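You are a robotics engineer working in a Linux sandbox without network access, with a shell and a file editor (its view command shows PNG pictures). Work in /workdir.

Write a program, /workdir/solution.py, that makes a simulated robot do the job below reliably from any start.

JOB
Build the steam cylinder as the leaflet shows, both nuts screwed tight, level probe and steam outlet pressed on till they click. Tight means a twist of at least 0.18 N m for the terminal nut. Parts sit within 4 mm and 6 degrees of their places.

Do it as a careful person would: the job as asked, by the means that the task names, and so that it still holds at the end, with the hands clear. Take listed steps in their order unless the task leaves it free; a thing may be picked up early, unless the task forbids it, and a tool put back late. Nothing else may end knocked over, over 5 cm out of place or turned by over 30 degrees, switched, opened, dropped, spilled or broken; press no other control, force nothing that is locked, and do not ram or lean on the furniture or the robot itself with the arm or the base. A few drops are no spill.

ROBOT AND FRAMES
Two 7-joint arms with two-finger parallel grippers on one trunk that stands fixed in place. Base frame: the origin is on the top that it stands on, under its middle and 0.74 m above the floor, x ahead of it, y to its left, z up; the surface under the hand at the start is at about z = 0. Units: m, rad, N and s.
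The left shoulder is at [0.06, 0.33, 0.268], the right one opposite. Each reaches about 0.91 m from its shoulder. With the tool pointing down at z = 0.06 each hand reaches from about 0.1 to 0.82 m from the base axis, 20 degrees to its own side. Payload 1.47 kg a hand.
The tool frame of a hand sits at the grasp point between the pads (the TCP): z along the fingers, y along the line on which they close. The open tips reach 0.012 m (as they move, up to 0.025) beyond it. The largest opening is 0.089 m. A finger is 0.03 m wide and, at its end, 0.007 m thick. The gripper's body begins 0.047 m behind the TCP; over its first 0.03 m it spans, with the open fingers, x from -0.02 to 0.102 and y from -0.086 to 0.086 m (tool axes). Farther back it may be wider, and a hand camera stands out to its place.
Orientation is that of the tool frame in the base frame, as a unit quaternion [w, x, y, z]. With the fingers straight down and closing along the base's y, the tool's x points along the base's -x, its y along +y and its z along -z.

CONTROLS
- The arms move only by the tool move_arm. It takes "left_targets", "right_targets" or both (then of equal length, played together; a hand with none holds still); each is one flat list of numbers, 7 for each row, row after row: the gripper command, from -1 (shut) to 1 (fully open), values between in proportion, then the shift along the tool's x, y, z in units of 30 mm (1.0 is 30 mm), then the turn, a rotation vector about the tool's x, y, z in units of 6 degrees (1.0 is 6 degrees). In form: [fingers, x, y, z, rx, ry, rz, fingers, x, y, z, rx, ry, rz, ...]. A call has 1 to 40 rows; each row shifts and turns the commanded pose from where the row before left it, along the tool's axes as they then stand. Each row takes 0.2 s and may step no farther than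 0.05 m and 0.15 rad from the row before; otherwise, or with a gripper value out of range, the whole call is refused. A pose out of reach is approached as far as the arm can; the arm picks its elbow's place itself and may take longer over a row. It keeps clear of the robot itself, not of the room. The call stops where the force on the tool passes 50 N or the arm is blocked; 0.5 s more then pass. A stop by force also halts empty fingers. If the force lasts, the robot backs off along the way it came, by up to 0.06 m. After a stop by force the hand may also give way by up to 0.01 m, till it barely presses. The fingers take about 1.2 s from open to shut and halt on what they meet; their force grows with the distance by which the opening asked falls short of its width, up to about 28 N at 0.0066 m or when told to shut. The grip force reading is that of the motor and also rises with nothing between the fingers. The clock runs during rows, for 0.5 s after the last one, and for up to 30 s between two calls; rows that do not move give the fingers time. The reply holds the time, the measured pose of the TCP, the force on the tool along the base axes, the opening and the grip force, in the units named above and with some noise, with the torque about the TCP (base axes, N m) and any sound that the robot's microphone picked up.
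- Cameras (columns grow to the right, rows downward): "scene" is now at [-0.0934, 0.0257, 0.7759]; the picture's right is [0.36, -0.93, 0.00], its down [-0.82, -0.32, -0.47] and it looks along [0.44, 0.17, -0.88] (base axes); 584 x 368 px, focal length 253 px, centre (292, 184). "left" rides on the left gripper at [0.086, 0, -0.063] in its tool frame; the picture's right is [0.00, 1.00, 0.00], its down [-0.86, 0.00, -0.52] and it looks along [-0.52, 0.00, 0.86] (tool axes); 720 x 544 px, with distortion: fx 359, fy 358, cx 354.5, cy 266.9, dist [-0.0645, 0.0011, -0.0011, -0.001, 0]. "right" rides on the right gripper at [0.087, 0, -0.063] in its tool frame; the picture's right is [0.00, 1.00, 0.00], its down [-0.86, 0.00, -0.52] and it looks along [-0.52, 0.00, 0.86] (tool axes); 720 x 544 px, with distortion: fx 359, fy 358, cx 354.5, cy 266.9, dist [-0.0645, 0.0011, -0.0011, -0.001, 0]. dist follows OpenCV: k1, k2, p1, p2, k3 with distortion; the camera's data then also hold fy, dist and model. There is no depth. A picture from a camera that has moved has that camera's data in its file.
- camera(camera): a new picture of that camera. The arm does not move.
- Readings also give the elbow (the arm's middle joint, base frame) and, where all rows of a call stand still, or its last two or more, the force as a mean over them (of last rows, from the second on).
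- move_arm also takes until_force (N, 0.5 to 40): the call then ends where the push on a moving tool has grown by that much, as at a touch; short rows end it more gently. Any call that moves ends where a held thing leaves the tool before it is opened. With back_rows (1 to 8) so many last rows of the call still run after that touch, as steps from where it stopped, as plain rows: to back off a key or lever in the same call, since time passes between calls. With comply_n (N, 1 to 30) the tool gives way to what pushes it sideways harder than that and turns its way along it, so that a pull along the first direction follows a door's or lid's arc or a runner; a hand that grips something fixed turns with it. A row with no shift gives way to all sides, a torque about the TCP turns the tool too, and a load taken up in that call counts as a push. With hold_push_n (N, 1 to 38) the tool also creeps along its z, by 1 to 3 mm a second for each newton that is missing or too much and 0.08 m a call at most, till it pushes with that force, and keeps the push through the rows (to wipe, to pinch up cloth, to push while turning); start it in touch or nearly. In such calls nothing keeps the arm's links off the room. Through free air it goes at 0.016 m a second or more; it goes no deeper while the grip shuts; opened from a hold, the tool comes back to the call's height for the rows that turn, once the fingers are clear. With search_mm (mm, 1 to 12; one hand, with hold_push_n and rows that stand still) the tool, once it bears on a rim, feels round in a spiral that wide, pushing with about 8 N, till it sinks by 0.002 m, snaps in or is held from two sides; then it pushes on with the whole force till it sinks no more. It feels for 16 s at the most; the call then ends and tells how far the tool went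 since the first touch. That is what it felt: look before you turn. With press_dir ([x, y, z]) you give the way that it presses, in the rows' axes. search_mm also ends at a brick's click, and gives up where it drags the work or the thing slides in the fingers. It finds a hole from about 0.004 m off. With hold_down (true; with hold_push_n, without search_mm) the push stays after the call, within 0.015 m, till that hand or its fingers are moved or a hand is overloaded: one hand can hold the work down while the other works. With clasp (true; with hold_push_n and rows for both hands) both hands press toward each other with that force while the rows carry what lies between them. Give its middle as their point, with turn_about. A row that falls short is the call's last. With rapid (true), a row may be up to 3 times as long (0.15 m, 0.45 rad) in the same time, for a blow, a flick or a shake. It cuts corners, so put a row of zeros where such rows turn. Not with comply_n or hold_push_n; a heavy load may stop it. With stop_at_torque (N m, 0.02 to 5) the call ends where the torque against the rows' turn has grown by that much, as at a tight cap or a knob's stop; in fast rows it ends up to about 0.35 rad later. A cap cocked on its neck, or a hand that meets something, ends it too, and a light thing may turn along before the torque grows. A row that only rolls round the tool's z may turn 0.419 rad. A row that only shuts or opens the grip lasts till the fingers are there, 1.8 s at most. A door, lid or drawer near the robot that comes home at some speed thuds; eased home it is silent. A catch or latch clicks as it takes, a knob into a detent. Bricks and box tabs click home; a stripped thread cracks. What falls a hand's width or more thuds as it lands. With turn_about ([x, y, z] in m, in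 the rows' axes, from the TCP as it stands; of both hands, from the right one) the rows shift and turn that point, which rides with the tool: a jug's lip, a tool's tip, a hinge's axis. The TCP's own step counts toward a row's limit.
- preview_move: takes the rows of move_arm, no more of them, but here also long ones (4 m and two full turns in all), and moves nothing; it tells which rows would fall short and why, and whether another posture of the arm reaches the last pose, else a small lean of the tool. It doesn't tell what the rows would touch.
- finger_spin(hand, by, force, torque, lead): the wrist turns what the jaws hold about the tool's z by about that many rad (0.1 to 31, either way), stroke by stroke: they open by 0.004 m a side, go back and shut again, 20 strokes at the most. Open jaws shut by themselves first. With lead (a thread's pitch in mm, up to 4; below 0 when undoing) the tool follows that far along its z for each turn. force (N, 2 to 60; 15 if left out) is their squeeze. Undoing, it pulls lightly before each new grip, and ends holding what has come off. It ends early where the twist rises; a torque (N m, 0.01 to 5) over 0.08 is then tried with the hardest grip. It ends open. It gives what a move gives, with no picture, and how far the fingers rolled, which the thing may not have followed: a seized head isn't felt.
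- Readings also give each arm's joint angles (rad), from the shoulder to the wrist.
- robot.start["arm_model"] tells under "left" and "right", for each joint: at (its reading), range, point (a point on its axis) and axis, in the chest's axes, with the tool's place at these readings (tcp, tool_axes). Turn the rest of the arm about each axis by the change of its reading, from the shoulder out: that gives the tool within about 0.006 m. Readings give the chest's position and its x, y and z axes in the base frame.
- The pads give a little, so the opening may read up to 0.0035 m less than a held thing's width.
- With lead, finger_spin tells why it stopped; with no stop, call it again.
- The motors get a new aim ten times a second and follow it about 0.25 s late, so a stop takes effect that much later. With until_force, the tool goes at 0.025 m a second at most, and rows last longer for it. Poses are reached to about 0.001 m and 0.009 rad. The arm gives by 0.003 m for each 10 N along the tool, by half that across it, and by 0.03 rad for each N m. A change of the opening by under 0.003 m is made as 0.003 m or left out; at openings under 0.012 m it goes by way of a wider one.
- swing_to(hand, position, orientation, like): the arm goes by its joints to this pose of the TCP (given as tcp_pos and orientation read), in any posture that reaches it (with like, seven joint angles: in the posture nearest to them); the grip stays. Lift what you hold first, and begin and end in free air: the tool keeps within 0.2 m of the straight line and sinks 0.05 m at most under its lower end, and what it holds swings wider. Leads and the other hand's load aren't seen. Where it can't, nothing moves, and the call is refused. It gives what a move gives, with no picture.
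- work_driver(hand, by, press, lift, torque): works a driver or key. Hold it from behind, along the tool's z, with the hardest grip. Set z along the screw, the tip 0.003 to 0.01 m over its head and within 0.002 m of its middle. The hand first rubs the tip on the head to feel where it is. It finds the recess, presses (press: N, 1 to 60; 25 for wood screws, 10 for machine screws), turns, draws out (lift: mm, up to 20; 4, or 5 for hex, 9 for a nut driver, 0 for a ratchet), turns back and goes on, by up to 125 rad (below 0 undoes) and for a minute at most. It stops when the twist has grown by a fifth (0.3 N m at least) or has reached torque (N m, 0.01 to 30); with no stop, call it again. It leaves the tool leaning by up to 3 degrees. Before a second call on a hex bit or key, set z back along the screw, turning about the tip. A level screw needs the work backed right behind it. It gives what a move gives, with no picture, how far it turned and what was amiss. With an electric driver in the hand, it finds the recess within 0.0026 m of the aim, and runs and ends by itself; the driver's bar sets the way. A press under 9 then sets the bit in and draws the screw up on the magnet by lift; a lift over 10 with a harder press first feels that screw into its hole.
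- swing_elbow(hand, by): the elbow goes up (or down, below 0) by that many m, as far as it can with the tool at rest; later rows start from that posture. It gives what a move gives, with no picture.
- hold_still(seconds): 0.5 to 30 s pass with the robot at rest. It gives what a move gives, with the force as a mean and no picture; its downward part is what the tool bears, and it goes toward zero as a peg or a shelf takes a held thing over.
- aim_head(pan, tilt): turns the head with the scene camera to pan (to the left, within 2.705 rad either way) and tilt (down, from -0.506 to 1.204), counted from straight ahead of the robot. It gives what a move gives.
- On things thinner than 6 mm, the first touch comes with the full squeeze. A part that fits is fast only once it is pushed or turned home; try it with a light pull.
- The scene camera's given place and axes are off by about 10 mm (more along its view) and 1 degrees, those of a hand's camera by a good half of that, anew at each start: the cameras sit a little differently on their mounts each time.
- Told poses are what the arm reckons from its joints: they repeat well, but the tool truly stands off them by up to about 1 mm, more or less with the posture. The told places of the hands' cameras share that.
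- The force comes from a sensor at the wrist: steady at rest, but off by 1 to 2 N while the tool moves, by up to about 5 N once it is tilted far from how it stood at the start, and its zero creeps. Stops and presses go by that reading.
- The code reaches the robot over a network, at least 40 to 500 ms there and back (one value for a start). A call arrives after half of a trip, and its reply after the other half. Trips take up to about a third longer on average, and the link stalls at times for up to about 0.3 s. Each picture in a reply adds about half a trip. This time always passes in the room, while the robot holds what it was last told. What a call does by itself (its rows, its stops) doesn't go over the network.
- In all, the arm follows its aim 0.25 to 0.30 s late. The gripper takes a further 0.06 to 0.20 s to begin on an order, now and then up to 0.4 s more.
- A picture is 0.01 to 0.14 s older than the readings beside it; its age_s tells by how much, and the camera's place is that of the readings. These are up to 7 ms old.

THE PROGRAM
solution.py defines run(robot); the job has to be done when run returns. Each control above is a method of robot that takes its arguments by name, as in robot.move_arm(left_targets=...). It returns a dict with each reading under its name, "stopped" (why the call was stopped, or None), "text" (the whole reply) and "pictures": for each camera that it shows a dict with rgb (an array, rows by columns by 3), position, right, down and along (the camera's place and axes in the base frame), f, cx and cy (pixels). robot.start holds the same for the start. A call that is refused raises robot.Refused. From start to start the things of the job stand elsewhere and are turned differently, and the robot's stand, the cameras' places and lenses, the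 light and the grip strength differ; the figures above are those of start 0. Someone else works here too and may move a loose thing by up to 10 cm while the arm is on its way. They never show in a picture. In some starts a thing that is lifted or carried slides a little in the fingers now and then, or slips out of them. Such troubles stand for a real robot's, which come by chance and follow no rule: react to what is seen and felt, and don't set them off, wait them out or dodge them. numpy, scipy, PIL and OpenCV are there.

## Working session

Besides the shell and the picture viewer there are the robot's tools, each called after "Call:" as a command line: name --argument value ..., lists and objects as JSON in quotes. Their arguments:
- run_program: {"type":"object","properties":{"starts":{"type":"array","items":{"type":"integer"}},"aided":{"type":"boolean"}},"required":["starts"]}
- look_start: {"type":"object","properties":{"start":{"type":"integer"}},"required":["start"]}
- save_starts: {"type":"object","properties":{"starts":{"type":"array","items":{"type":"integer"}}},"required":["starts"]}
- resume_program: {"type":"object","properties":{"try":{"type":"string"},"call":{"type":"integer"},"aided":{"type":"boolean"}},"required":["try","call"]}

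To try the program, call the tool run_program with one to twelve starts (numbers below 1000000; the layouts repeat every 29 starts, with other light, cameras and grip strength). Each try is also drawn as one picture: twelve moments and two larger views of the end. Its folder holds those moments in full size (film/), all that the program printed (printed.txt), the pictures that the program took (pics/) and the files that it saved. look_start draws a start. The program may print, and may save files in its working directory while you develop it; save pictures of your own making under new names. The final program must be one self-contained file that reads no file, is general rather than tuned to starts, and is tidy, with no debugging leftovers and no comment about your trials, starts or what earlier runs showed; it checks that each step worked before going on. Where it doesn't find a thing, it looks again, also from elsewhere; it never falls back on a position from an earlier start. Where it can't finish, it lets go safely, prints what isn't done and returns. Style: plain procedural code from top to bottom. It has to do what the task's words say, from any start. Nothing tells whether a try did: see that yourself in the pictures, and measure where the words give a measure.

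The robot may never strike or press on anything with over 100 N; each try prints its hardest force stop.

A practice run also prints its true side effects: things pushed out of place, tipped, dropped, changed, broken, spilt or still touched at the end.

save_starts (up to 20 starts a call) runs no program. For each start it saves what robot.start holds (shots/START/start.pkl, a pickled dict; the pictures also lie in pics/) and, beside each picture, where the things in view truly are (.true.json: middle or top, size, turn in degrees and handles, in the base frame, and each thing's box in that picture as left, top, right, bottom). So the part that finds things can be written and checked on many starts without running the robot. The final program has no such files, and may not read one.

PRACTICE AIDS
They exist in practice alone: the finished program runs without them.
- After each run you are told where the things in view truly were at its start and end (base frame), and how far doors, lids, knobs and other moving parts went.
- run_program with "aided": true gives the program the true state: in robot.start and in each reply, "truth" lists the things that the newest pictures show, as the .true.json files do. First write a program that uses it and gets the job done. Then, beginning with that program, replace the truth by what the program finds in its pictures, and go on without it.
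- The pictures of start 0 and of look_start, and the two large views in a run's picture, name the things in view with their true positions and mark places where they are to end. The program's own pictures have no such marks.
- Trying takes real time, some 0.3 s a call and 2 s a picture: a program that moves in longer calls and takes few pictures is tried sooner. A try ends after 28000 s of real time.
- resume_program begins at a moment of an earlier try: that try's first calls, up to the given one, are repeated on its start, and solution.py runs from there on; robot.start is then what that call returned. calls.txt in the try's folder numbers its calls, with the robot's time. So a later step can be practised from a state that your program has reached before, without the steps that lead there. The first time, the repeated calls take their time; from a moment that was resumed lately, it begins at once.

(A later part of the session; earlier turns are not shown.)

```bash
cd /workdir && cat src/a_head.py src/b_motion.py src/c_solids.py src/d_kit.py
```

```text
"""Builds the steam cylinder from its kit, in the order of the leaflet.

Lengths are in metres and poses are 4 x 4 matrices in the base frame. Every part is
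described by a few tubes and boxes; these serve both to measure its pose from the
edges in the hand cameras' pictures and to keep the grippers clear of it.
"""
from contextlib import suppress
from functools import lru_cache
from itertools import accumulate, islice, product

import cv2
import numpy as np
from scipy.ndimage import map_coordinates
from scipy.spatial.transform import Rotation

HANDS = ("left", "right")
UP = np.array([0.0, 0.0, 1.0])
FULL_OPENING = 0.0889

ROBOT = {}    # the robot, its arm model and its newest readings
AIM = {}      # commanded pose of each hand
OPENING = {}  # commanded opening of each hand
CLICKS = []   # when the microphone heard something snap home


class Trouble(Exception):
    """A step did not go as planned."""


# ---------------------------------------------------------------- poses

def shift(x=0.0, y=0.0, z=0.0):
    pose = np.eye(4)
    pose[:3, 3] = x, y, z
    return pose


def turn(vector):
    pose = np.eye(4)
    pose[:3, :3] = cv2.Rodrigues(np.array(vector, float))[0]
    return pose


def nudge(values):
    """The pose for three shifts and three turns, or a pose for each row of such values."""
    values = np.array(values, float)
    pose = np.tile(np.eye(4), values.shape[:-1] + (1, 1))
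    pose[..., :3, :3], pose[..., :3, 3] = Rotation.from_rotvec(values[..., 3:6]).as_matrix(), values[..., :3]
    return pose


def about_z(degrees):
    return turn([0, 0, np.radians(degrees)])


def about_y(degrees):
    return turn([0, np.radians(degrees), 0])


def turn_vector(matrix):
    return cv2.Rodrigues(matrix[:3, :3])[0].ravel()


def inverse(pose):
    return np.linalg.inv(pose)


def apply(pose, points):
    return (pose[:3, :3] @ np.transpose(points)).T + pose[:3, 3]


def unit(vectors):
    return vectors / np.maximum(np.linalg.norm(vectors, axis=-1, keepdims=True), 1e-12)


def heading(vector):
    return np.degrees(np.arctan2(vector[1], vector[0]))


def tilt(pose):
    return np.degrees(np.arccos(np.clip(pose[2, 2], -1, 1)))


def wrapped(degrees, period=360):
    return (degrees + period / 2) % period - period / 2


def is_near(pose, other, distance, degrees):
    return (np.linalg.norm(pose[:3, 3] - other[:3, 3]) < distance
            and np.linalg.norm(turn_vector(inverse(pose) @ other)) < np.radians(degrees))


def hand_pose(point, yaw, lean=0.0):
    """Fingers down at point, the camera looking towards yaw; lean swings the fingers that way."""
    return shift(*point) @ about_z(yaw) @ about_y(180 - lean)


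# ---------------------------------------------------------------- arms

def call(control, **arguments):
    reply = getattr(ROBOT["robot"], control)(**arguments)
    ROBOT["now"].update(reply)
    if any(line.startswith("heard") and "snap" in line for line in reply["text"].splitlines()):
        CLICKS.append(reply["time_s"])
    return reply


def other_hand(hand):
    return HANDS[1 - HANDS.index(hand)]


def reading(hand, name):
    return ROBOT["now"][hand + "_" + name]


def tool_pose(hand):
    w, x, y, z = reading(hand, "orientation")
    pose = shift(*reading(hand, "tcp_pos"))
    pose[:3, :3] = Rotation.from_quat([x, y, z, w]).as_matrix()
    return pose


def arm_model(told):
    """The arm in the base frame, with each joint as a twist matrix."""
    model = {key: np.array(value, float) for key, value in told.items()}
    model["point"] += ROBOT["now"]["chest position"]
    model["tool"] = shift(*(model["tcp"] + ROBOT["now"]["chest position"]))
    model["tool"][:3, :3] = model["tool_axes"].T
    model["twists"] = np.zeros((7, 4, 4))
    model["twists"][:, :3, :3] = np.cross(np.eye(3), model["axis"][:, None])
    model["twists"][:, :3, 3] = np.cross(model["point"], model["axis"])
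    return model


def arm_chain(model, joints):
    """For each link the pose that takes it from where the model has it to where these angles put it."""
    change, twists = (joints - model["at"])[:, None, None], model["twists"]
    steps = np.eye(4) + np.sin(change) * twists + (1 - np.cos(change)) * twists @ twists
    return np.array(list(accumulate(steps, np.matmul)))


def solve_arm(model, goal, elbow):
    """Joint angles that put the tool at goal with the third joint at elbow, or None."""
    outward = apply(goal, [0, 0, -0.2]) - model["point"][0]
    joints = np.array([np.radians(heading(outward)) * model["axis"][0, 2], 0.2, elbow, 1.6, 0, 1.3, 0])
    moving = [0, 1, 3, 4, 5, 6]
    for count in range(20):
        links = arm_chain(model, joints)
        tool, twists = links[6] @ model["tool"], links @ model["twists"] @ inverse(links)
        axes = twists[:, [2, 0, 1], [1, 2, 0]]
        error = np.concatenate([goal[:3, 3] - tool[:3, 3], 0.3 * turn_vector(goal @ inverse(tool))])
        if count == 0:
            joints[6] = error[3:] @ axes[6] / 0.3
        elif np.linalg.norm(error) < 3e-4:
            return wrapped(joints, 2 * np.pi)
        else:
            jacobian = np.hstack([(twists @ tool[:, 3])[:, :3], 0.3 * axes])[moving]
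            step = np.linalg.solve(jacobian @ jacobian.T + 2e-5 * np.eye(6), jacobian @ error)
            joints[moving] += step * min(1, 0.5 / max(abs(step).max(), 1e-9))
    return None


def posture(hand, goal):
    """Joint angles that reach goal with the elbow up and well inside the limits, or None."""
    model = ROBOT["arms"][hand]
    for elbow in (0, 0.5, -0.5):
        joints = solve_arm(model, goal, elbow)
        if joints is None or joints[3] < 0.55:
            return None
        if (joints > model["range"][:, 0] + 0.08).all() and (joints < model["range"][:, 1] - 0.08).all() and joints[5] > 0.2:
            return joints
    return None


def poses_between(start, goal, step):
    """Poses along the straight way, both ends included, at most step apart."""
    travel, spin = goal[:3, 3] - start[:3, 3], turn_vector(inverse(start) @ goal)
    count = int(np.clip(np.ceil(max(np.linalg.norm(travel) / step, np.linalg.norm(spin) / 0.13)), 1, 40))
    return [shift(*(travel * share)) @ start @ turn(spin * share) for share in np.linspace(0, 1, count + 1)]


def rows_to(hand, goal, step):
    """The arguments for move_arm that take the hand straight to goal."""
    poses, rows = poses_between(AIM[hand], goal, step), []
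    for before, after in zip(poses, poses[1:]):
        change = inverse(before) @ after
        rows += [np.clip(2 * OPENING[hand] / FULL_OPENING - 1, -1, 1), *change[:3, 3] / 0.03, *turn_vector(change) / np.radians(6)]
    return {hand + "_targets": [float(value) for value in rows]}


def reachable(hand, goal):
    return "every row is in reach" in ROBOT["robot"].preview_move(**rows_to(hand, goal, 0.04))["text"]


def move(hand, goal, step=0.03, **options):
    """Moves in a straight line. With options, a stop is left for the caller to judge."""
    start = AIM[hand]
    reply = call("move_arm", **rows_to(hand, goal, step), **options)
    reached = tool_pose(hand)
    short = "out of reach" in reply["text"]
    if reply["stopped"] and "until_force" in options and not short:
        way = unit(goal[:3, 3] - start[:3, 3])
        AIM[hand] = shift(*(way * (way @ (reached[:3, 3] - goal[:3, 3])))) @ goal
    elif reply["stopped"] or short or "hold_push_n" in options:
        AIM[hand] = reached
    else:
        AIM[hand] = goal
    if short or (reply["stopped"] and not options):
        raise Trouble("the %s hand was stopped: %s" % (hand, reply["stopped"] or "out of reach"))
    return reply


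def settle(hand, goal, tip=(0, 0, 0)):
    """Trims away what the joints' friction leaves between the tool's point tip and its place at goal."""
    for _ in range(3):
        error = apply(goal, tip) - apply(tool_pose(hand), tip)
        if np.linalg.norm(error[:2]) < 0.0003:
            break
        move(hand, shift(*(0.7 * error[:2])) @ AIM[hand])


def jaws(hand, opening):
    OPENING[hand] = opening
    move(hand, AIM[hand])
    return reading(hand, "gripper_width")


def swing(hand, goal):
    """Goes by the joints to goal, through free air. False if the arm cannot take that pose."""
    joints = posture(hand, goal)
    if joints is None:
        return False
    x, y, z, w = Rotation.from_matrix(goal[:3, :3]).as_quat().tolist()
    try:
        reply = call("swing_to", hand=hand, position=goal[:3, 3].tolist(), orientation=[w, x, y, z],
                     like=joints.tolist())
    except ROBOT["robot"].Refused:
        return False
    AIM[hand] = tool_pose(hand) if reply["stopped"] else goal
    if reply["stopped"]:
        raise Trouble("the %s hand was stopped: %s" % (hand, reply["stopped"]))
    return True


def connect(robot):
    ROBOT.update(robot=robot, now=dict(robot.start), arms={})
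    for hand in HANDS:
        ROBOT["arms"][hand] = arm_model(robot.start["arm_model"][hand])
        AIM[hand] = tool_pose(hand)
        OPENING[hand] = reading(hand, "gripper_width")

# ---------------------------------------------------------------- solids

def tube(radius, bottom, top, hole=0, x=0, y=0, edges=True, name=None):
    """An upright tube, given in mm. Without edges it only hides and blocks."""
    return {"round": True, "edges": edges, "name": name, "centre": np.array([x, y, (bottom + top) / 2]) / 1000,
            "size": np.array([radius, radius, (top - bottom) / 2]) / 1000, "hole": hole / 1000}


def box(x0, x1, y0, y1, z0, z1, edges=True, name=None):
    """A box, given in mm."""
    low, high = np.array([x0, y0, z0]) / 1000, np.array([x1, y1, z1]) / 1000
    return {"round": False, "edges": edges, "name": name, "centre": (low + high) / 2, "size": abs(high - low) / 2}


def placed(solid, pose):
    """The solid moved to a pose that is upright and turned by a multiple of a right angle."""
    return dict(solid, centre=apply(pose, solid["centre"]), size=abs(pose[:3, :3]).round() @ solid["size"])


def top_of(solid):
    return solid["centre"][2] + solid["size"][2]


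def distance_to(solid, points):
    """Distance of points from a solid; below zero inside it."""
    local = points - solid["centre"]
    if solid["round"]:
        radial = np.hypot(local[:, 0], local[:, 1])
        side = radial - solid["size"][0]
        if solid["hole"]:
            side = np.maximum(side, solid["hole"] - radial)
        beyond = np.array([side, abs(local[:, 2]) - solid["size"][2]]).T
    else:
        beyond = abs(local) - solid["size"]
    return np.linalg.norm(np.maximum(beyond, 0), axis=1) + np.minimum(beyond.max(axis=1), 0)


def hidden_by(solid, points, eye):
    """Which of the points the solid hides from the eye."""
    local, ray = points - solid["centre"], eye - points + 1e-9
    size = solid["size"] - 0.00015
    near, far = (-size - local) / ray, (size - local) / ray
    first, last = np.maximum(np.minimum(near, far).max(axis=1), 0), np.minimum(np.maximum(near, far).min(axis=1), 1)
    if not solid["round"] or not (first < last).any():
        return first < last
    square = (ray[:, :2] ** 2).sum(axis=1)
    middle = -(local[:, :2] * ray[:, :2]).sum(axis=1) / square
    miss = (local[:, :2] ** 2).sum(axis=1) / square - middle ** 2
    outer = np.sqrt(np.maximum(size[0] ** 2 / square - miss, 0))
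    inner = np.sqrt(np.maximum((solid["hole"] + 0.00015) ** 2 / square - miss, 0)) * (solid["hole"] > 0)
    first, last = np.maximum(first, middle - outer), np.minimum(last, middle + outer)
    return (first < last) & ((first < middle - inner) | (last > middle + inner))


def edges_of(solid, spacing, eye=None):
    """Points along a solid's edges and their directions, with a tube's outline as seen from eye."""
    size, curves = solid["size"], []

    def line(middle, axis):
        count = int(np.clip(2 * size[axis] / spacing, 1, 60))
        direction = np.tile(np.eye(3)[axis], (count, 1))
        curves.append((middle + direction * size[axis] * ((2 * np.arange(count) + 1) / count - 1)[:, None], direction))

    if solid["round"]:
        for radius in filter(None, (size[0], solid["hole"])):
            angle = np.linspace(0, 2 * np.pi, int(np.clip(6.3 * radius / spacing, 8, 100)), endpoint=False)
            spoke = np.c_[np.cos(angle), np.sin(angle), 0 * angle]
            along = np.c_[-spoke[:, 1], spoke[:, 0], 0 * angle]
            curves += [(radius * spoke + side * size[2] * UP, along) for side in (-1, 1)]
        if eye is None:
            angles = np.linspace(0, 2 * np.pi, int(np.clip(6.3 * size[0] / spacing, 4, 40)), endpoint=False)
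        else:
            towards = eye - solid["centre"]
            spread = np.arccos(min(1, size[0] / max(np.hypot(*towards[:2]), 1e-9)))
            angles = np.radians(heading(towards)) + np.array([-spread, spread] if spread else [])
        for angle in angles:
            line(size[0] * np.array([np.cos(angle), np.sin(angle), 0]), 2)
    else:
        for axis in range(3):
            for signs in ((0, -1, -1), (0, -1, 1), (0, 1, -1), (0, 1, 1)):
                line(size * np.roll(signs, axis), axis)
    points, directions = map(np.vstack, zip(*curves))
    return points + solid["centre"], directions


def finger_reach(opening):
    """How far the fingertips stand beyond the TCP; they move on an arc."""
    return np.sqrt(0.055 ** 2 - (opening / 2 - 0.009) ** 2) - 0.03004


def fingers(opening, closing_to=None):
    """Both fingers in the tool's frame; with closing_to, the room that they sweep."""
    narrow = opening if closing_to is None else closing_to
    inner, outer, tip = 500 * narrow, 500 * opening, 1000 * finger_reach(narrow)
    solids = []
    for side in (-1, 1):
        solids += [box(-15, 15, side * inner, side * (outer + 7), tip - 10, tip),
                   box(-15, 15, side * inner, side * (outer + 13), tip - 44, tip - 10),
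                   box(-15, 15, side * (inner + 2), side * (outer + 26), tip - 56, tip - 44),
                   box(-15, 15, side * (inner + 2), side * (outer + 47), -92, tip - 56)]
    return solids


HAND_BODY = [box(-25, 25, -53, 53, -80, -44), box(-37, 37, -53, 53, -150, -80), box(-54, -30, -16, 16, -120, -78),
             box(66, 104, -16, 16, -98, -53), box(30, 66, -8, 8, -125, -78), tube(54, -178, -150), tube(42, -290, -178)]


# ---------------------------------------------------------------- the kit

BOARD_TOP, LID_TOP = 0.012, 0.148
ON_CYLINDER = 0.125  # a part with its middle above this lies on the cylinder
ELECTRODE_STANDS = ((0.075, -0.162, 0.11), (0.075, -0.227, 0.11))

# Solids in mm. The board and the shell count z from the table, each part from its own bottom.
SOLIDS = {
    "board": [box(-170, 170, -420, 420, 0, 12), tube(11, 12, 48, x=-35, y=-290)]
    + [box(33, 117, y - 9.5, y + 9.5, 12, 50) for y in (-162, -227)]
    + [box(-164, -6, y - 5, y + 5, 12, 22) for y in (165, 215)]
    + [box(-146, -114, y - 4, y + 4, 12, 22) for y in (-30, 30)]
    + [tube(7, 12, 21, x=-35, y=y) for y in (-160, -220)]
    + [box(-80, 80, -80, 80, 12, 20, edges=False)],
    "shell": [tube(80.7, 133, 149, hole=76.1, name="rim"), tube(76.4, 131, 137.4, hole=68),
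              tube(18.9, 24, 43.2, hole=15.7, name="socket"),
              box(-34.5, 34.5, 44.1, 56, 24, 53.5, name="slot"), box(-34.5, 34.5, -56, -44.1, 24, 53.5, name="slot"),
              tube(74, 12, 132, hole=67.5, edges=False), tube(68, 12, 24, edges=False)],
    "strainer": [tube(15.1, 2.5, 85.5), tube(6.4, 85.5, 107, name="peg"), tube(13, 0, 2.5, edges=False)],
    "electrode": [tube(6.65, 78.5, 117.2, name="collar"), tube(2.85, 117.2, 159.4, name="stud"), box(-1.1, 1.1, -30, 30, 0, 86.4)],
    "bar": [box(-13, 13, -63, 63, 0, 10)] + [tube(9.4, 9.9, 10, y=y) for y in (-50, 0, 50)],
    "gasket": [tube(75.5, 0, 4.9, hole=68.8)],
    "lid": [tube(75.6, 0, 5.6), tube(12, 5.6, 24, hole=8.8, name="boss"), tube(8.9, 5.6, 13.7, hole=4.8, x=-48, name="boss")]
    + [tube(10.8, 5.6, 19.6, hole=3.4, y=y) for y in (-50, 50)],
    "washer": [tube(12, 0, 4.7, hole=3.7)],
    "nut": [tube(12.8, 4, 14, hole=3.1), tube(7.4, 0, 4, hole=3.9)],
    "probe": [tube(8, 34.5, 55.8), tube(2.4, 0.3, 34.5)],
    "outlet": [tube(16.9, 15, 18.5, hole=8.5), tube(16.7, 0, 15, hole=13.2), tube(11.4, 18.5, 45.8, hole=8.5)],
}

SYMMETRY = {"bar": 180, "electrode": 180, "lid": 360}  # the other parts are round

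# Colours against the shell's white, as ranges of log(red / green), log(blue / green) and log(green).
COLOURS = {
    "strainer": [((-2.0, -0.22), (-2.0, -0.15), (-3.0, 0.3))],
    "plate": [((-0.1, 0.1), (-0.08, 0.2), (-2.8, 0.0))],
    "bar": [((0.35, 0.75), (-2.0, -0.33), (-1.3, 0.1))],
    "gasket": [((0.55, 2.0), (-0.45, 0.1), (-2.2, -0.3))],
    "lid": [((-0.07, 0.07), (-0.07, 0.07), (-0.36, 0.6))],
    "washer": [((-0.1, 0.12), (-0.08, 0.2), (-2.8, -0.55))],
    "nut": [((0.05, 0.42), (-1.5, -0.5), (-2.0, 0.6)), ((-0.1, 0.42), (-1.5, -0.15), (0.1, 1.0))],
    "probe": [((0.05, 0.42), (-5.0, -0.75), (-1.6, 0.5))],
    "outlet": [((-0.4, -0.04), (0.03, 0.4), (-3.0, -0.4))],
}

# Inner and outer radius of the patch of colour that a part makes from above.
PATCHES = {"strainer": (0, 0.018), "plate": (0, 0.035), "bar": (0, 0.05), "gasket": (0.066, 0.078), "lid": (0, 0.072),
           "washer": (0, 0.012), "nut": (0, 0.012), "probe": (0, 0.01), "outlet": (0, 0.018)}
SPANS = {"strainer": 0.03, "electrode": 0.065, "bar": 0.02}  # how far the part's middle can be from the patch's

# How a part can lie, as tilt and the step in which to try headings; then the tilts it takes across an edge.
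RESTS = {
    "strainer": (((0, 360), (90, 6)), ()),
    "electrode": (((94, 5),), ()),
    "bar": (((0, 5),), ()),
    "gasket": (((0, 360),), ()),
    "lid": (((0, 6),), ()),
    "washer": (((0, 360), (90, 15)), ()),
    "nut": (((0, 360), (180, 360), (90, 20)), ((62, 20), (118, 20), (25, 30), (155, 30))),
    "probe": (((90, 10),), ((77, 10), (103, 10))),
    "outlet": (((101, 12), (0, 360), (180, 360)), ((77, 12), (125, 12))),
}


# The leaflet's order: each part with the place of its bottom in the cylinder's frame, in mm, and its turn.
STEPS = [("strainer", 0, 0, 24, 0), ("electrode", 0, 50, 24, 90), ("electrode", 0, -50, 24, 90), ("bar", 0, 0, 112, 0),
         ("gasket", 0, 0, 137, 0), ("lid", 0, 0, 142, 0), ("washer", 0, 50, 162, 0), ("washer", 0, -50, 162, 0),
         ("nut", 0, 50, 167, 0), ("nut", 0, -50, 167, 0), ("probe", -48, 0, 122, 0), ("outlet", 0, 0, 150, 0)]

# How high above its place a part is let go.
LET_GO = {"gasket": 0.0115, "nut": 0.006, "probe": 0.023, "outlet": 0.001}

# How high above its first guide a part is held for a last look, where it can slide far in the fingers.
HOVER = {"electrode": 0.036}

# What a part has to find on its way down, from the top.
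GUIDES = {"strainer": ("socket",), "electrode": ("slot",), "bar": ("stud", "collar", "peg"), "gasket": ("rim",),
          "lid": ("stud", "rim"), "washer": ("stud",), "nut": ("stud",), "probe": ("boss",), "outlet": ("boss",)}

PINS = ("stud", "collar", "peg")  # these may lean

NUT_WIDTH, PITCH, TIGHT_TORQUE = 0.0256, 0.001, 0.25
```

```bash
cd /workdir && cat src/e_vision.py src/f_find.py
```

```text
# ---------------------------------------------------------------- measuring in pictures

MOUNT = {hand: np.eye(4) for hand in HANDS}  # true camera pose in the frame of the told one
WHITE = {}                                   # the shell's colour as each camera sees it


def edge_field(image, blur):
    """For each pixel a complex number: twice the angle of the edge there, and how clear it is."""
    smooth = cv2.GaussianBlur(image, (0, 0), blur)
    across, down = cv2.Sobel(smooth, -1, 1, 0) / 8, cv2.Sobel(smooth, -1, 0, 1) / 8
    xx, yy, xy = (cv2.GaussianBlur(p.sum(axis=2), (0, 0), blur) for p in (across ** 2, down ** 2, across * down))
    floor = (0.035 * smooth.mean(axis=2) + 1.5) ** 2 / blur
    return ((xx - yy + 2j * xy) / (xx + yy + floor)).astype(np.complex64)


def make_view(hand, picture, tool, opening):
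    told = shift(*picture["position"])
    told[:3, :3] = Rotation.from_matrix(np.array([picture[k] for k in ("right", "down", "along")]).T).as_matrix()
    image = picture["rgb"].astype(np.float32)
    return {"hand": hand, "told": told, "tool": tool, "opening": opening, "lens": picture,
            "image": cv2.GaussianBlur(image, (0, 0), 0.7), "sharp": edge_field(image, 0.8), "soft": edge_field(image, 1.6)}


def look(hand):
    picture = call("camera", camera=hand)["pictures"][hand]
    return make_view(hand, picture, tool_pose(hand), reading(hand, "gripper_width"))


def camera_pose(view):
    return view["told"] @ MOUNT[view["hand"]]


def project(view, points, pose=np.eye(4)):
    """Pixels of a body's points; given many poses of the body, a row of them for each."""
    lens, pose = view["lens"], inverse(camera_pose(view)) @ pose
    x, y, depth = np.moveaxis(points @ pose[..., :3, :3].swapaxes(-1, -2) + pose[..., None, :3, 3], -1, 0)
    x, y = x / np.maximum(depth, 1e-3), y / np.maximum(depth, 1e-3)
    k1, k2, p1, p2, k3 = lens["dist"]
    square = np.minimum(x * x + y * y, 3)
    gain = 1 + square * (k1 + square * (k2 + square * k3))
    return np.stack([lens["f"] * (x * gain + 2 * p1 * x * y + p2 * (square + 2 * x * x)) + lens["cx"],
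                     lens["fy"] * (y * gain + p1 * (square + 2 * y * y) + 2 * p2 * x * y) + lens["cy"]], axis=-1)


def in_picture(view, pixels):
    rows, columns = view["sharp"].shape
    return (pixels[..., 0] > 3) & (pixels[..., 0] < columns - 4) & (pixels[..., 1] > 3) & (pixels[..., 1] < rows - 4)


def in_sight(view, points, others):
    """Which base frame points are neither outside the picture nor behind the fingers or the others."""
    seen = in_picture(view, project(view, points))
    for solids, pose in [(fingers(view["opening"] + 0.0005), view["tool"])] + others:
        back = inverse(pose)
        local, eye = apply(back, points[seen]), apply(back, camera_pose(view)[:3, 3])
        seen[seen] = ~np.any([hidden_by(solid, local, eye) for solid in solids], axis=0)
    return seen


def outline(view, solids, pose, others):
    """The body's edge points that the view shows, in the body's frame, and the edges' normals in the picture."""
    eye = apply(inverse(pose), camera_pose(view)[:3, 3])
    spacing = 4 * np.linalg.norm(eye - solids[0]["centre"]) / view["lens"]["f"]
    points, directions = map(np.vstack, zip(*[edges_of(s, spacing, eye) for s in solids if s["edges"]]))
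    seen = in_sight(view, apply(pose, points), [(solids, pose)] + others)
    points, directions = points[seen], directions[seen]
    along = unit(project(view, points + 1e-4 * directions, pose) - project(view, points, pose))
    return points, np.c_[-along[:, 1], along[:, 0]]


def sample(image, pixels):
    column, row = np.moveaxis(np.rint(pixels).astype(int), -1, 0)
    return image[np.clip(row, 0, image.shape[0] - 1), np.clip(column, 0, image.shape[1] - 1)]


def agreement(view, field, pixels, normals):
    """Per point, from -1 to 1: whether the picture has an edge there that runs the same way."""
    return (sample(view[field], pixels) * (normals[:, 0] - 1j * normals[:, 1]) ** 2).real * in_picture(view, pixels)


def edge_share(views, solids, pose, others, changes):
    """How well the body's edges match the pictures after each of these small changes of its pose."""
    total, count = 0, 5
    for view in views:
        points, normals = outline(view, solids, pose, others)
        keep = slice(None, None, 1 + len(points) // 150)
        total = total + agreement(view, "soft", project(view, points[keep], changes @ pose), normals[keep]).sum(axis=1)
        count += len(points[keep])
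    return total / count


def scan(views, solids, pose, span, others, plane=np.eye(3)[:2]):
    """Slides the body in the plane, up to span either way, to where its edges match best. Gives score and pose."""
    nearest = min(np.linalg.norm(camera_pose(view)[:3, 3] - pose[:3, 3]) for view in views)
    steps = np.linspace(-span, span, 2 * int(span / (0.008 * nearest)) + 3)
    changes = nudge(np.array(list(product(steps, steps))) @ np.c_[plane, 0 * plane])
    scores = edge_share(views, solids, pose, others, changes)
    return scores.max(), changes[np.argmax(scores)] @ pose


def nearest_edges(view, pixels, normals, reach):
    """How far along each normal the picture's edge lies, and how much to trust it."""
    steps = np.arange(-reach - 1, reach + 1.01, 0.5)
    places = pixels[:, None] + steps[:, None] * normals[:, None]
    profile = np.stack([map_coordinates(view["image"][..., k], [places[..., 1], places[..., 0]], order=1, mode="nearest")
                        for k in range(3)], axis=-1)
    slope = np.linalg.norm(profile[:, 2:] - profile[:, :-2], axis=2)
    before, at, after, steps = slope[:, :-2], slope[:, 1:-1], slope[:, 2:], steps[2:-2]
    merit = np.sqrt(at) * (at > before) * (at >= after) * np.exp(-(steps / reach) ** 2)
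    pick = np.arange(len(pixels)), np.argmax(merit, axis=1)
    bend = np.minimum(before[pick] - 2 * at[pick] + after[pick], -1e-6)
    found = steps[pick[1]] + np.clip(0.25 * (before[pick] - after[pick]) / bend, -0.3, 0.3)
    clear = agreement(view, "sharp", pixels + found[:, None] * normals, normals)
    return found, np.maximum(clear, 0) * (merit[pick] > 0)


def adjust(views, things, poses_for, spreads, others, reaches=(5, 3, 2, 2)):
    """Finds the values, each within about its spread of zero, for which the things' edges fit the views.

    Each thing is a list of solids, and poses_for(values, view) lists their poses. Gives the values and a score up to 1.
    """
    spreads = np.array(spreads, float)
    scaled, score = np.zeros(len(spreads)), 0.0
    for reach in reaches:
        gaps, trusts, slopes = [], [], []
        for view in views:
            placed = list(zip(things, poses_for(scaled * spreads, view)))
            varied = np.array([poses_for((scaled + 0.01 * way) * spreads, view) for way in np.eye(len(spreads))])
            for k, (solids, pose) in enumerate(placed):
                points, normals = outline(view, solids, pose, others + placed[:k] + placed[k + 1:])
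                pixels = project(view, points, pose)
                gap, trust = nearest_edges(view, pixels, normals, reach)
                gaps.append(gap)
                trusts.append(trust)
                slopes.append(((project(view, points, varied[:, k]) - pixels) * normals).sum(axis=2).T / 0.01)
        gaps, trusts, slopes = np.concatenate(gaps), np.concatenate(trusts), np.vstack(slopes)
        step = np.zeros(len(spreads))
        for _ in range(6):
            weights = trusts / (1 + ((gaps - slopes @ step) / (0.3 * reach)) ** 2)
            step = np.linalg.solve((slopes.T * weights) @ slopes + np.eye(len(spreads)), (slopes.T * weights) @ gaps - scaled)
        scaled = scaled + step
        score = (trusts * np.exp(-((gaps - slopes @ step) / 0.9) ** 2)).sum() / (len(gaps) + 5)
    return scaled * spreads, score


def refine(views, solids, pose, spreads, others, frame=None):
    """Fits a body's pose; spreads are three shifts in mm and three turns in degrees, along the frame's axes."""
    frame = shift(*apply(pose, solids[0]["centre"])) if frame is None else frame
    rest = inverse(frame) @ pose
    spreads = np.r_[np.array(spreads[:3]) / 1000, np.radians(spreads[3:])]
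    values, score = adjust(views, [solids], lambda values, view: [frame @ nudge(values) @ rest], spreads, others)
    return score, frame @ nudge(values) @ rest


def follow(views, solids, pose, span, spreads, others):
    """Finds a body that has shifted sideways by up to span. Gives score and pose."""
    return refine(views, solids, scan(views, solids, pose, span, others)[1], spreads, others)

# ---------------------------------------------------------------- finding the parts

SCENE = {"board": shift(z=-2), "shell": shift(z=-2)}  # their poses; far out of the way until they are found
BUILT = []   # solids of the cylinder as far as it is built
LOOSE = []   # the parts still to be fitted: {"kind", "pose"}

RANDOM = np.random.default_rng(0)
CERTAIN, SURE, PLAUSIBLE = 0.42, 0.3, 0.2                 # scores of a fit
LEVEL, TIPPED = (3, 3, 0.7, 0.1, 0.1, 4), (3, 3, 2, 5, 5, 5)  # how far a fit may stray, in mm and degrees


def bodies(without=None):
    """Everything known that can hide or obstruct a part, as solids and pose."""
    return [(BUILT, SCENE["shell"]), (SOLIDS["board"], SCENE["board"])] + [
        (SOLIDS[part["kind"]], part["pose"]) for part in LOOSE if part is not without]


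def surface(solids, spacing=0.004):
    return np.vstack([edges_of(solid, spacing)[0] for solid in solids])


def middle(kind, pose):
    return apply(pose, SOLIDS[kind][0]["centre"])


def blockers(views, point, reach, without=None):
    """Those solids that lie near enough to the lines of sight to hide something within reach of the point."""
    lines = np.vstack([np.linspace(point, camera_pose(view)[:3, 3], 40) for view in views])
    near = [([solid for solid in solids if distance_to(solid, apply(inverse(pose), lines)).min() < reach + 0.006], pose)
            for solids, pose in bodies(without)]
    return [body for body in near if body[0]]


def coloured(view, kind, pixels):
    red, green, blue = np.moveaxis(np.log((sample(view["image"], pixels) + 1) / WHITE[view["hand"]]), -1, 0)
    values, ranges = np.stack([red - green, blue - green, green], axis=-1)[..., None, :], np.array(COLOURS[kind])
    return ((values > ranges[..., 0]) & (values < ranges[..., 1])).all(axis=-1).any(axis=-1)


def colour_share(views, kind, pose, others, changes=np.eye(4)):
    """How much of the part would show its colour at this pose, or after each of these small changes of it."""
    if kind not in COLOURS:
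        return 1.0
    core = dict(SOLIDS[kind][0])
    core["size"] = np.maximum(core["size"] - 0.003, 0.001)
    if core["round"] and core["hole"]:
        core["hole"] += 0.003
    points = surface([core])
    points = points[::1 + len(points) // 100]
    hits = np.hstack([coloured(view, kind, project(view, points[in_sight(view, apply(pose, points), others)], changes @ pose))
                      for view in views])
    return hits.sum(axis=-1) / (hits.shape[-1] + 1)


def resting(kind, point, level, part_tilt, part_heading):
    """The pose of a part that rests on this level with its middle over the point."""
    pose = about_z(part_heading) @ about_y(part_tilt)
    lowest = apply(pose, surface(SOLIDS[kind], 0.002))[:, 2].min()
    return shift(*(point[:2] - middle(kind, pose)[:2]), level - lowest) @ pose


def supports():
    """What a part can lie on besides the table, as solids and pose."""
    return [([solid for solid in SOLIDS["board"] if solid["edges"]], SCENE["board"]), (BUILT, SCENE["shell"])]


def levels_near(point):
    """Heights of the surfaces near the point that a part could rest on."""
    aloft = int(point[2] > ON_CYLINDER)
    solids, pose = supports()[aloft]
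    local = apply(inverse(pose), point)
    levels = [top_of(solid) for solid in solids if aloft * ON_CYLINDER < top_of(solid) < LID_TOP + 0.003
              and distance_to(solid, np.array([[*local[:2], solid["centre"][2]]]))[0] < 0.03 + 0.05 * aloft]
    if not levels or (abs(local[:2]) > SOLIDS["board"][0]["size"][:2] - 0.02).any():
        levels.append(0.0)
    return sorted(set(np.round(levels, 4)))


def rests_near(kind, point):
    """Poses in which the part could rest near the point, each with how far its fit may stray."""
    stands = apply(SCENE["board"], ELECTRODE_STANDS)
    if kind == "electrode" and np.linalg.norm(stands[:, :2] - point[:2], axis=1).min() < 0.012:
        stand = shift(*point[:2], BOARD_TOP) @ about_z(heading(SCENE["board"][:3, 1]))
        return [(stand @ about_y(lean), (3, 3, 0.5, 1, 0.3, 1)) for lean in np.arange(-2.4, 2.5, 0.8)]
    level_rests, edge_rests = RESTS[kind]
    levels, rests, axis = levels_near(point), [], shift(*point[:2])
    for level in levels:
        for part_tilt, step in level_rests + (edge_rests if level < levels[-1] else ()):
            first = resting(kind, point, level, part_tilt, 0)
            spreads = LEVEL if (part_tilt, step) in level_rests else TIPPED
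            rests += [(axis @ about_z(angle) @ inverse(axis) @ first, spreads) for angle in range(0, SYMMETRY.get(kind, 360), step)]
    return rests


def support_gap(kind, pose):
    """How far the part, at this pose, would float above its support; below zero it would sink into it."""
    points = apply(pose, surface(SOLIDS[kind], 0.003))
    gaps = [distance_to(solid, apply(inverse(frame), points)).min() for solids, frame in supports() for solid in solids]
    return min(points[:, 2].min(), *gaps)


def by_colour(views, kind, fit, others):
    """The fit, with its score lowered where its colour is wrong."""
    score, pose = fit
    return score * min(1, 0.4 + 1.2 * colour_share(views, kind, pose, others)), pose


def judged(views, kind, fit, others):
    """The fit of a loose part, with its score lowered where its colour or its support is wrong."""
    score, pose = by_colour(views, kind, fit, others)
    if kind != "electrode" or tilt(pose) > 10:
        score *= np.exp(-(max(0, abs(support_gap(kind, pose)) - 0.0015) / 0.003) ** 2)
    return score, pose


def ranked(fits):
    return sorted(fits, key=lambda fit: -fit[0])


def best(fits):
    return ranked(fits)[0]


def shaken(views, kind, pose, others):
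    """Fits a part that may lie askew: tries random changes of its pose and narrows them down round the best."""
    spread = np.diag([0.012] * 3 + [0.25] * 3) ** 2
    for _ in range(12):
        values = np.vstack([np.zeros(6), RANDOM.multivariate_normal(np.zeros(6), spread, 1000)])
        centre = shift(*middle(kind, pose))
        changes = centre @ nudge(values) @ inverse(centre)
        merits = edge_share(views, SOLIDS[kind], pose, others, changes) + colour_share(views, kind, pose, others, changes) / 2
        elite = np.argsort(-merits)[:25]
        pose, apart = changes[elite[0]] @ pose, values[elite] - values[elite[0]]
        spread = 0.15 * spread + 0.7 * apart.T @ apart / len(apart)
    return refine(views, SOLIDS[kind], pose, TIPPED, others)


def identify(views, kind, point, span, part=None):
    """Finds how a part lies within span of the point; for a known part it tries harder. Gives score and pose."""
    views = [view for view in views if in_picture(view, project(view, point)).all()]
    if not views:
        return 0.0, None
    views, solids = sorted(views, key=lambda view: np.linalg.norm(camera_pose(view)[:3, 3] - point))[:3], SOLIDS[kind]
    others = blockers(views, point, span + np.linalg.norm(surface(solids) - solids[0]["centre"], axis=1).max(), part)

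    def merit(fit):
        """Of two poses that fit about equally well, the one that explains more edges is right."""
        return fit[0] * sum(len(outline(view, solids, fit[1], others)[0]) for view in views) ** 0.4

    rough = ranked(scan(views, solids, pose, span, others) + (spreads,) for pose, spreads in rests_near(kind, point))
    likely = ranked(judged(views, kind, fit[:2], others) + fit[2:] for fit in rough[:24])[:6]
    fit = max((judged(views, kind, refine(views, solids, pose, spreads, others), others) for _, pose, spreads in likely), key=merit)
    if part is not None and fit[0] < CERTAIN:
        starts = [part["pose"], fit[1]] * 2 + [guess[1] for guess in likely]
        _, pose = max((by_colour(views, kind, shaken(views, kind, pose, others), others) for pose in starts), key=merit)
        turned = [refine(views, solids, pose @ about_z(angle), TIPPED, others) for angle in range(0, SYMMETRY.get(kind, 1), 6)]
        other = by_colour(views, kind, max(turned, key=merit), others)
        fit = other if other[0] > SURE and merit(other) > 1.25 * merit(fit) else fit
    return fit


def patches(views, kind, count):
    """The places on and round the board, and on the cylinder, where the kind's colour is thickest."""
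    cell = 0.0025
    x, y = np.meshgrid(np.arange(-0.3, 0.32, cell), np.arange(-0.445, 0.445, cell))
    points = apply(SCENE["board"], np.c_[x.ravel(), y.ravel(), np.full(x.size, 0.024)])
    points[np.linalg.norm(points[:, :2] - SCENE["shell"][:2, 3], axis=1) < 0.078, 2] = LID_TOP + 0.007
    for view in views:
        view.setdefault("ground", in_sight(view, points, [(SOLIDS["shell"], SCENE["shell"])]))
    votes = sum(coloured(view, kind, project(view, points)) & view["ground"] for view in views) / (sum(view["ground"] for view in views) + 0.3)
    inner, outer = PATCHES[kind]
    steps = np.arange(-int(1.6 * outer / cell), int(1.6 * outer / cell) + 1) * cell
    radius = np.hypot(steps, steps[:, None])
    inside, around = (radius >= inner) & (radius <= outer), radius > 1.3 * outer
    strength = cv2.filter2D(votes.reshape(x.shape), -1, inside / inside.sum() - 0.7 * around / around.sum()).ravel()
    found = []
    while len(found) < count and strength.max() > 0.06:
        found.append(points[np.argmax(strength)])
        strength[np.linalg.norm(points - found[-1], axis=1) < 2 * outer] = 0
    return found


def leads(views, kind, count):
    """Scores and poses of what looks like such a part in these views, the most likely first."""
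    def fits_at(places, span):
        return [fit for fit in ranked(identify(views, kind, place, span) for place in places) if fit[0] > 0.08]

    if kind == "electrode":
        yield from fits_at(apply(SCENE["board"], ELECTRODE_STANDS), 0.004)
    yield from fits_at(patches(views, "plate" if kind == "electrode" else kind, count + 3), SPANS.get(kind, 0.012))


def find_shell(views):
    """Searches the whole work area for the shell's rim. Gives score and pose."""
    return best(scan(views, SOLIDS["shell"][:2], shift(x, y), 0.04, [])
                for x in np.arange(0.24, 0.53, 0.07) for y in np.arange(-0.2, 0.45, 0.07))


def fit_mount(hand, views, names):
    """Adjusts how the camera sits on the hand, together with the named things' places. Gives the score."""
    def poses(values):
        return [SCENE[name] @ nudge([x, y, 0, 0, 0, angle]) for name, (x, y, angle) in zip(names, values[6:].reshape(-1, 3))]

    def poses_for(values, view):
        return camera_pose(view) @ inverse(nudge(values)) @ inverse(camera_pose(view)) @ poses(values)

    spreads = [0.004] * 3 + [0.01] * 3 + [0.003, 0.003, 0.03] * len(names)
    values, score = adjust(views, [SOLIDS[name] for name in names], poses_for, spreads, [], (5, 4, 3, 3, 2, 2))
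    MOUNT[hand] = MOUNT[hand] @ nudge(values)
    SCENE.update(zip(names, poses(values)))
    return score


def calibrate(hand, round_views, far_views):
    """Measures the camera's mount, the shell and the board, from views all round the shell and others. Gives the score."""
    rows, places = [], []
    for view in round_views:
        _, pose = best(scan([view], SOLIDS["shell"], shift(z=z) @ SCENE["shell"], 0.024, []) for z in np.linspace(-0.016, 0.016, 9))
        places.append(pose[:3, 3])
        rows.append(np.c_[-camera_pose(view)[:3, :3], np.eye(3)[:, :2]])
    rough = np.linalg.lstsq(np.vstack(rows), np.concatenate(places), rcond=None)[0]
    MOUNT[hand] = MOUNT[hand] @ shift(*rough[:3])
    SCENE["shell"] = shift(*rough[3:])
    score = fit_mount(hand, round_views, ["shell"])
    _, SCENE["board"] = best(scan(round_views, SOLIDS["board"], SCENE["shell"] @ about_z(angle), 0.006, [(SOLIDS["shell"], SCENE["shell"])])
                             for angle in np.arange(-5, 5.1, 0.5))
    fit_mount(hand, round_views + far_views, ["shell", "board"])
    rim = apply(SCENE["shell"], edges_of(tube(78.4, 148.9, 149), 0.01)[0])
    WHITE[hand] = np.median(np.vstack([sample(view["image"], project(view, rim)) for view in round_views]), axis=0)
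    return score
```

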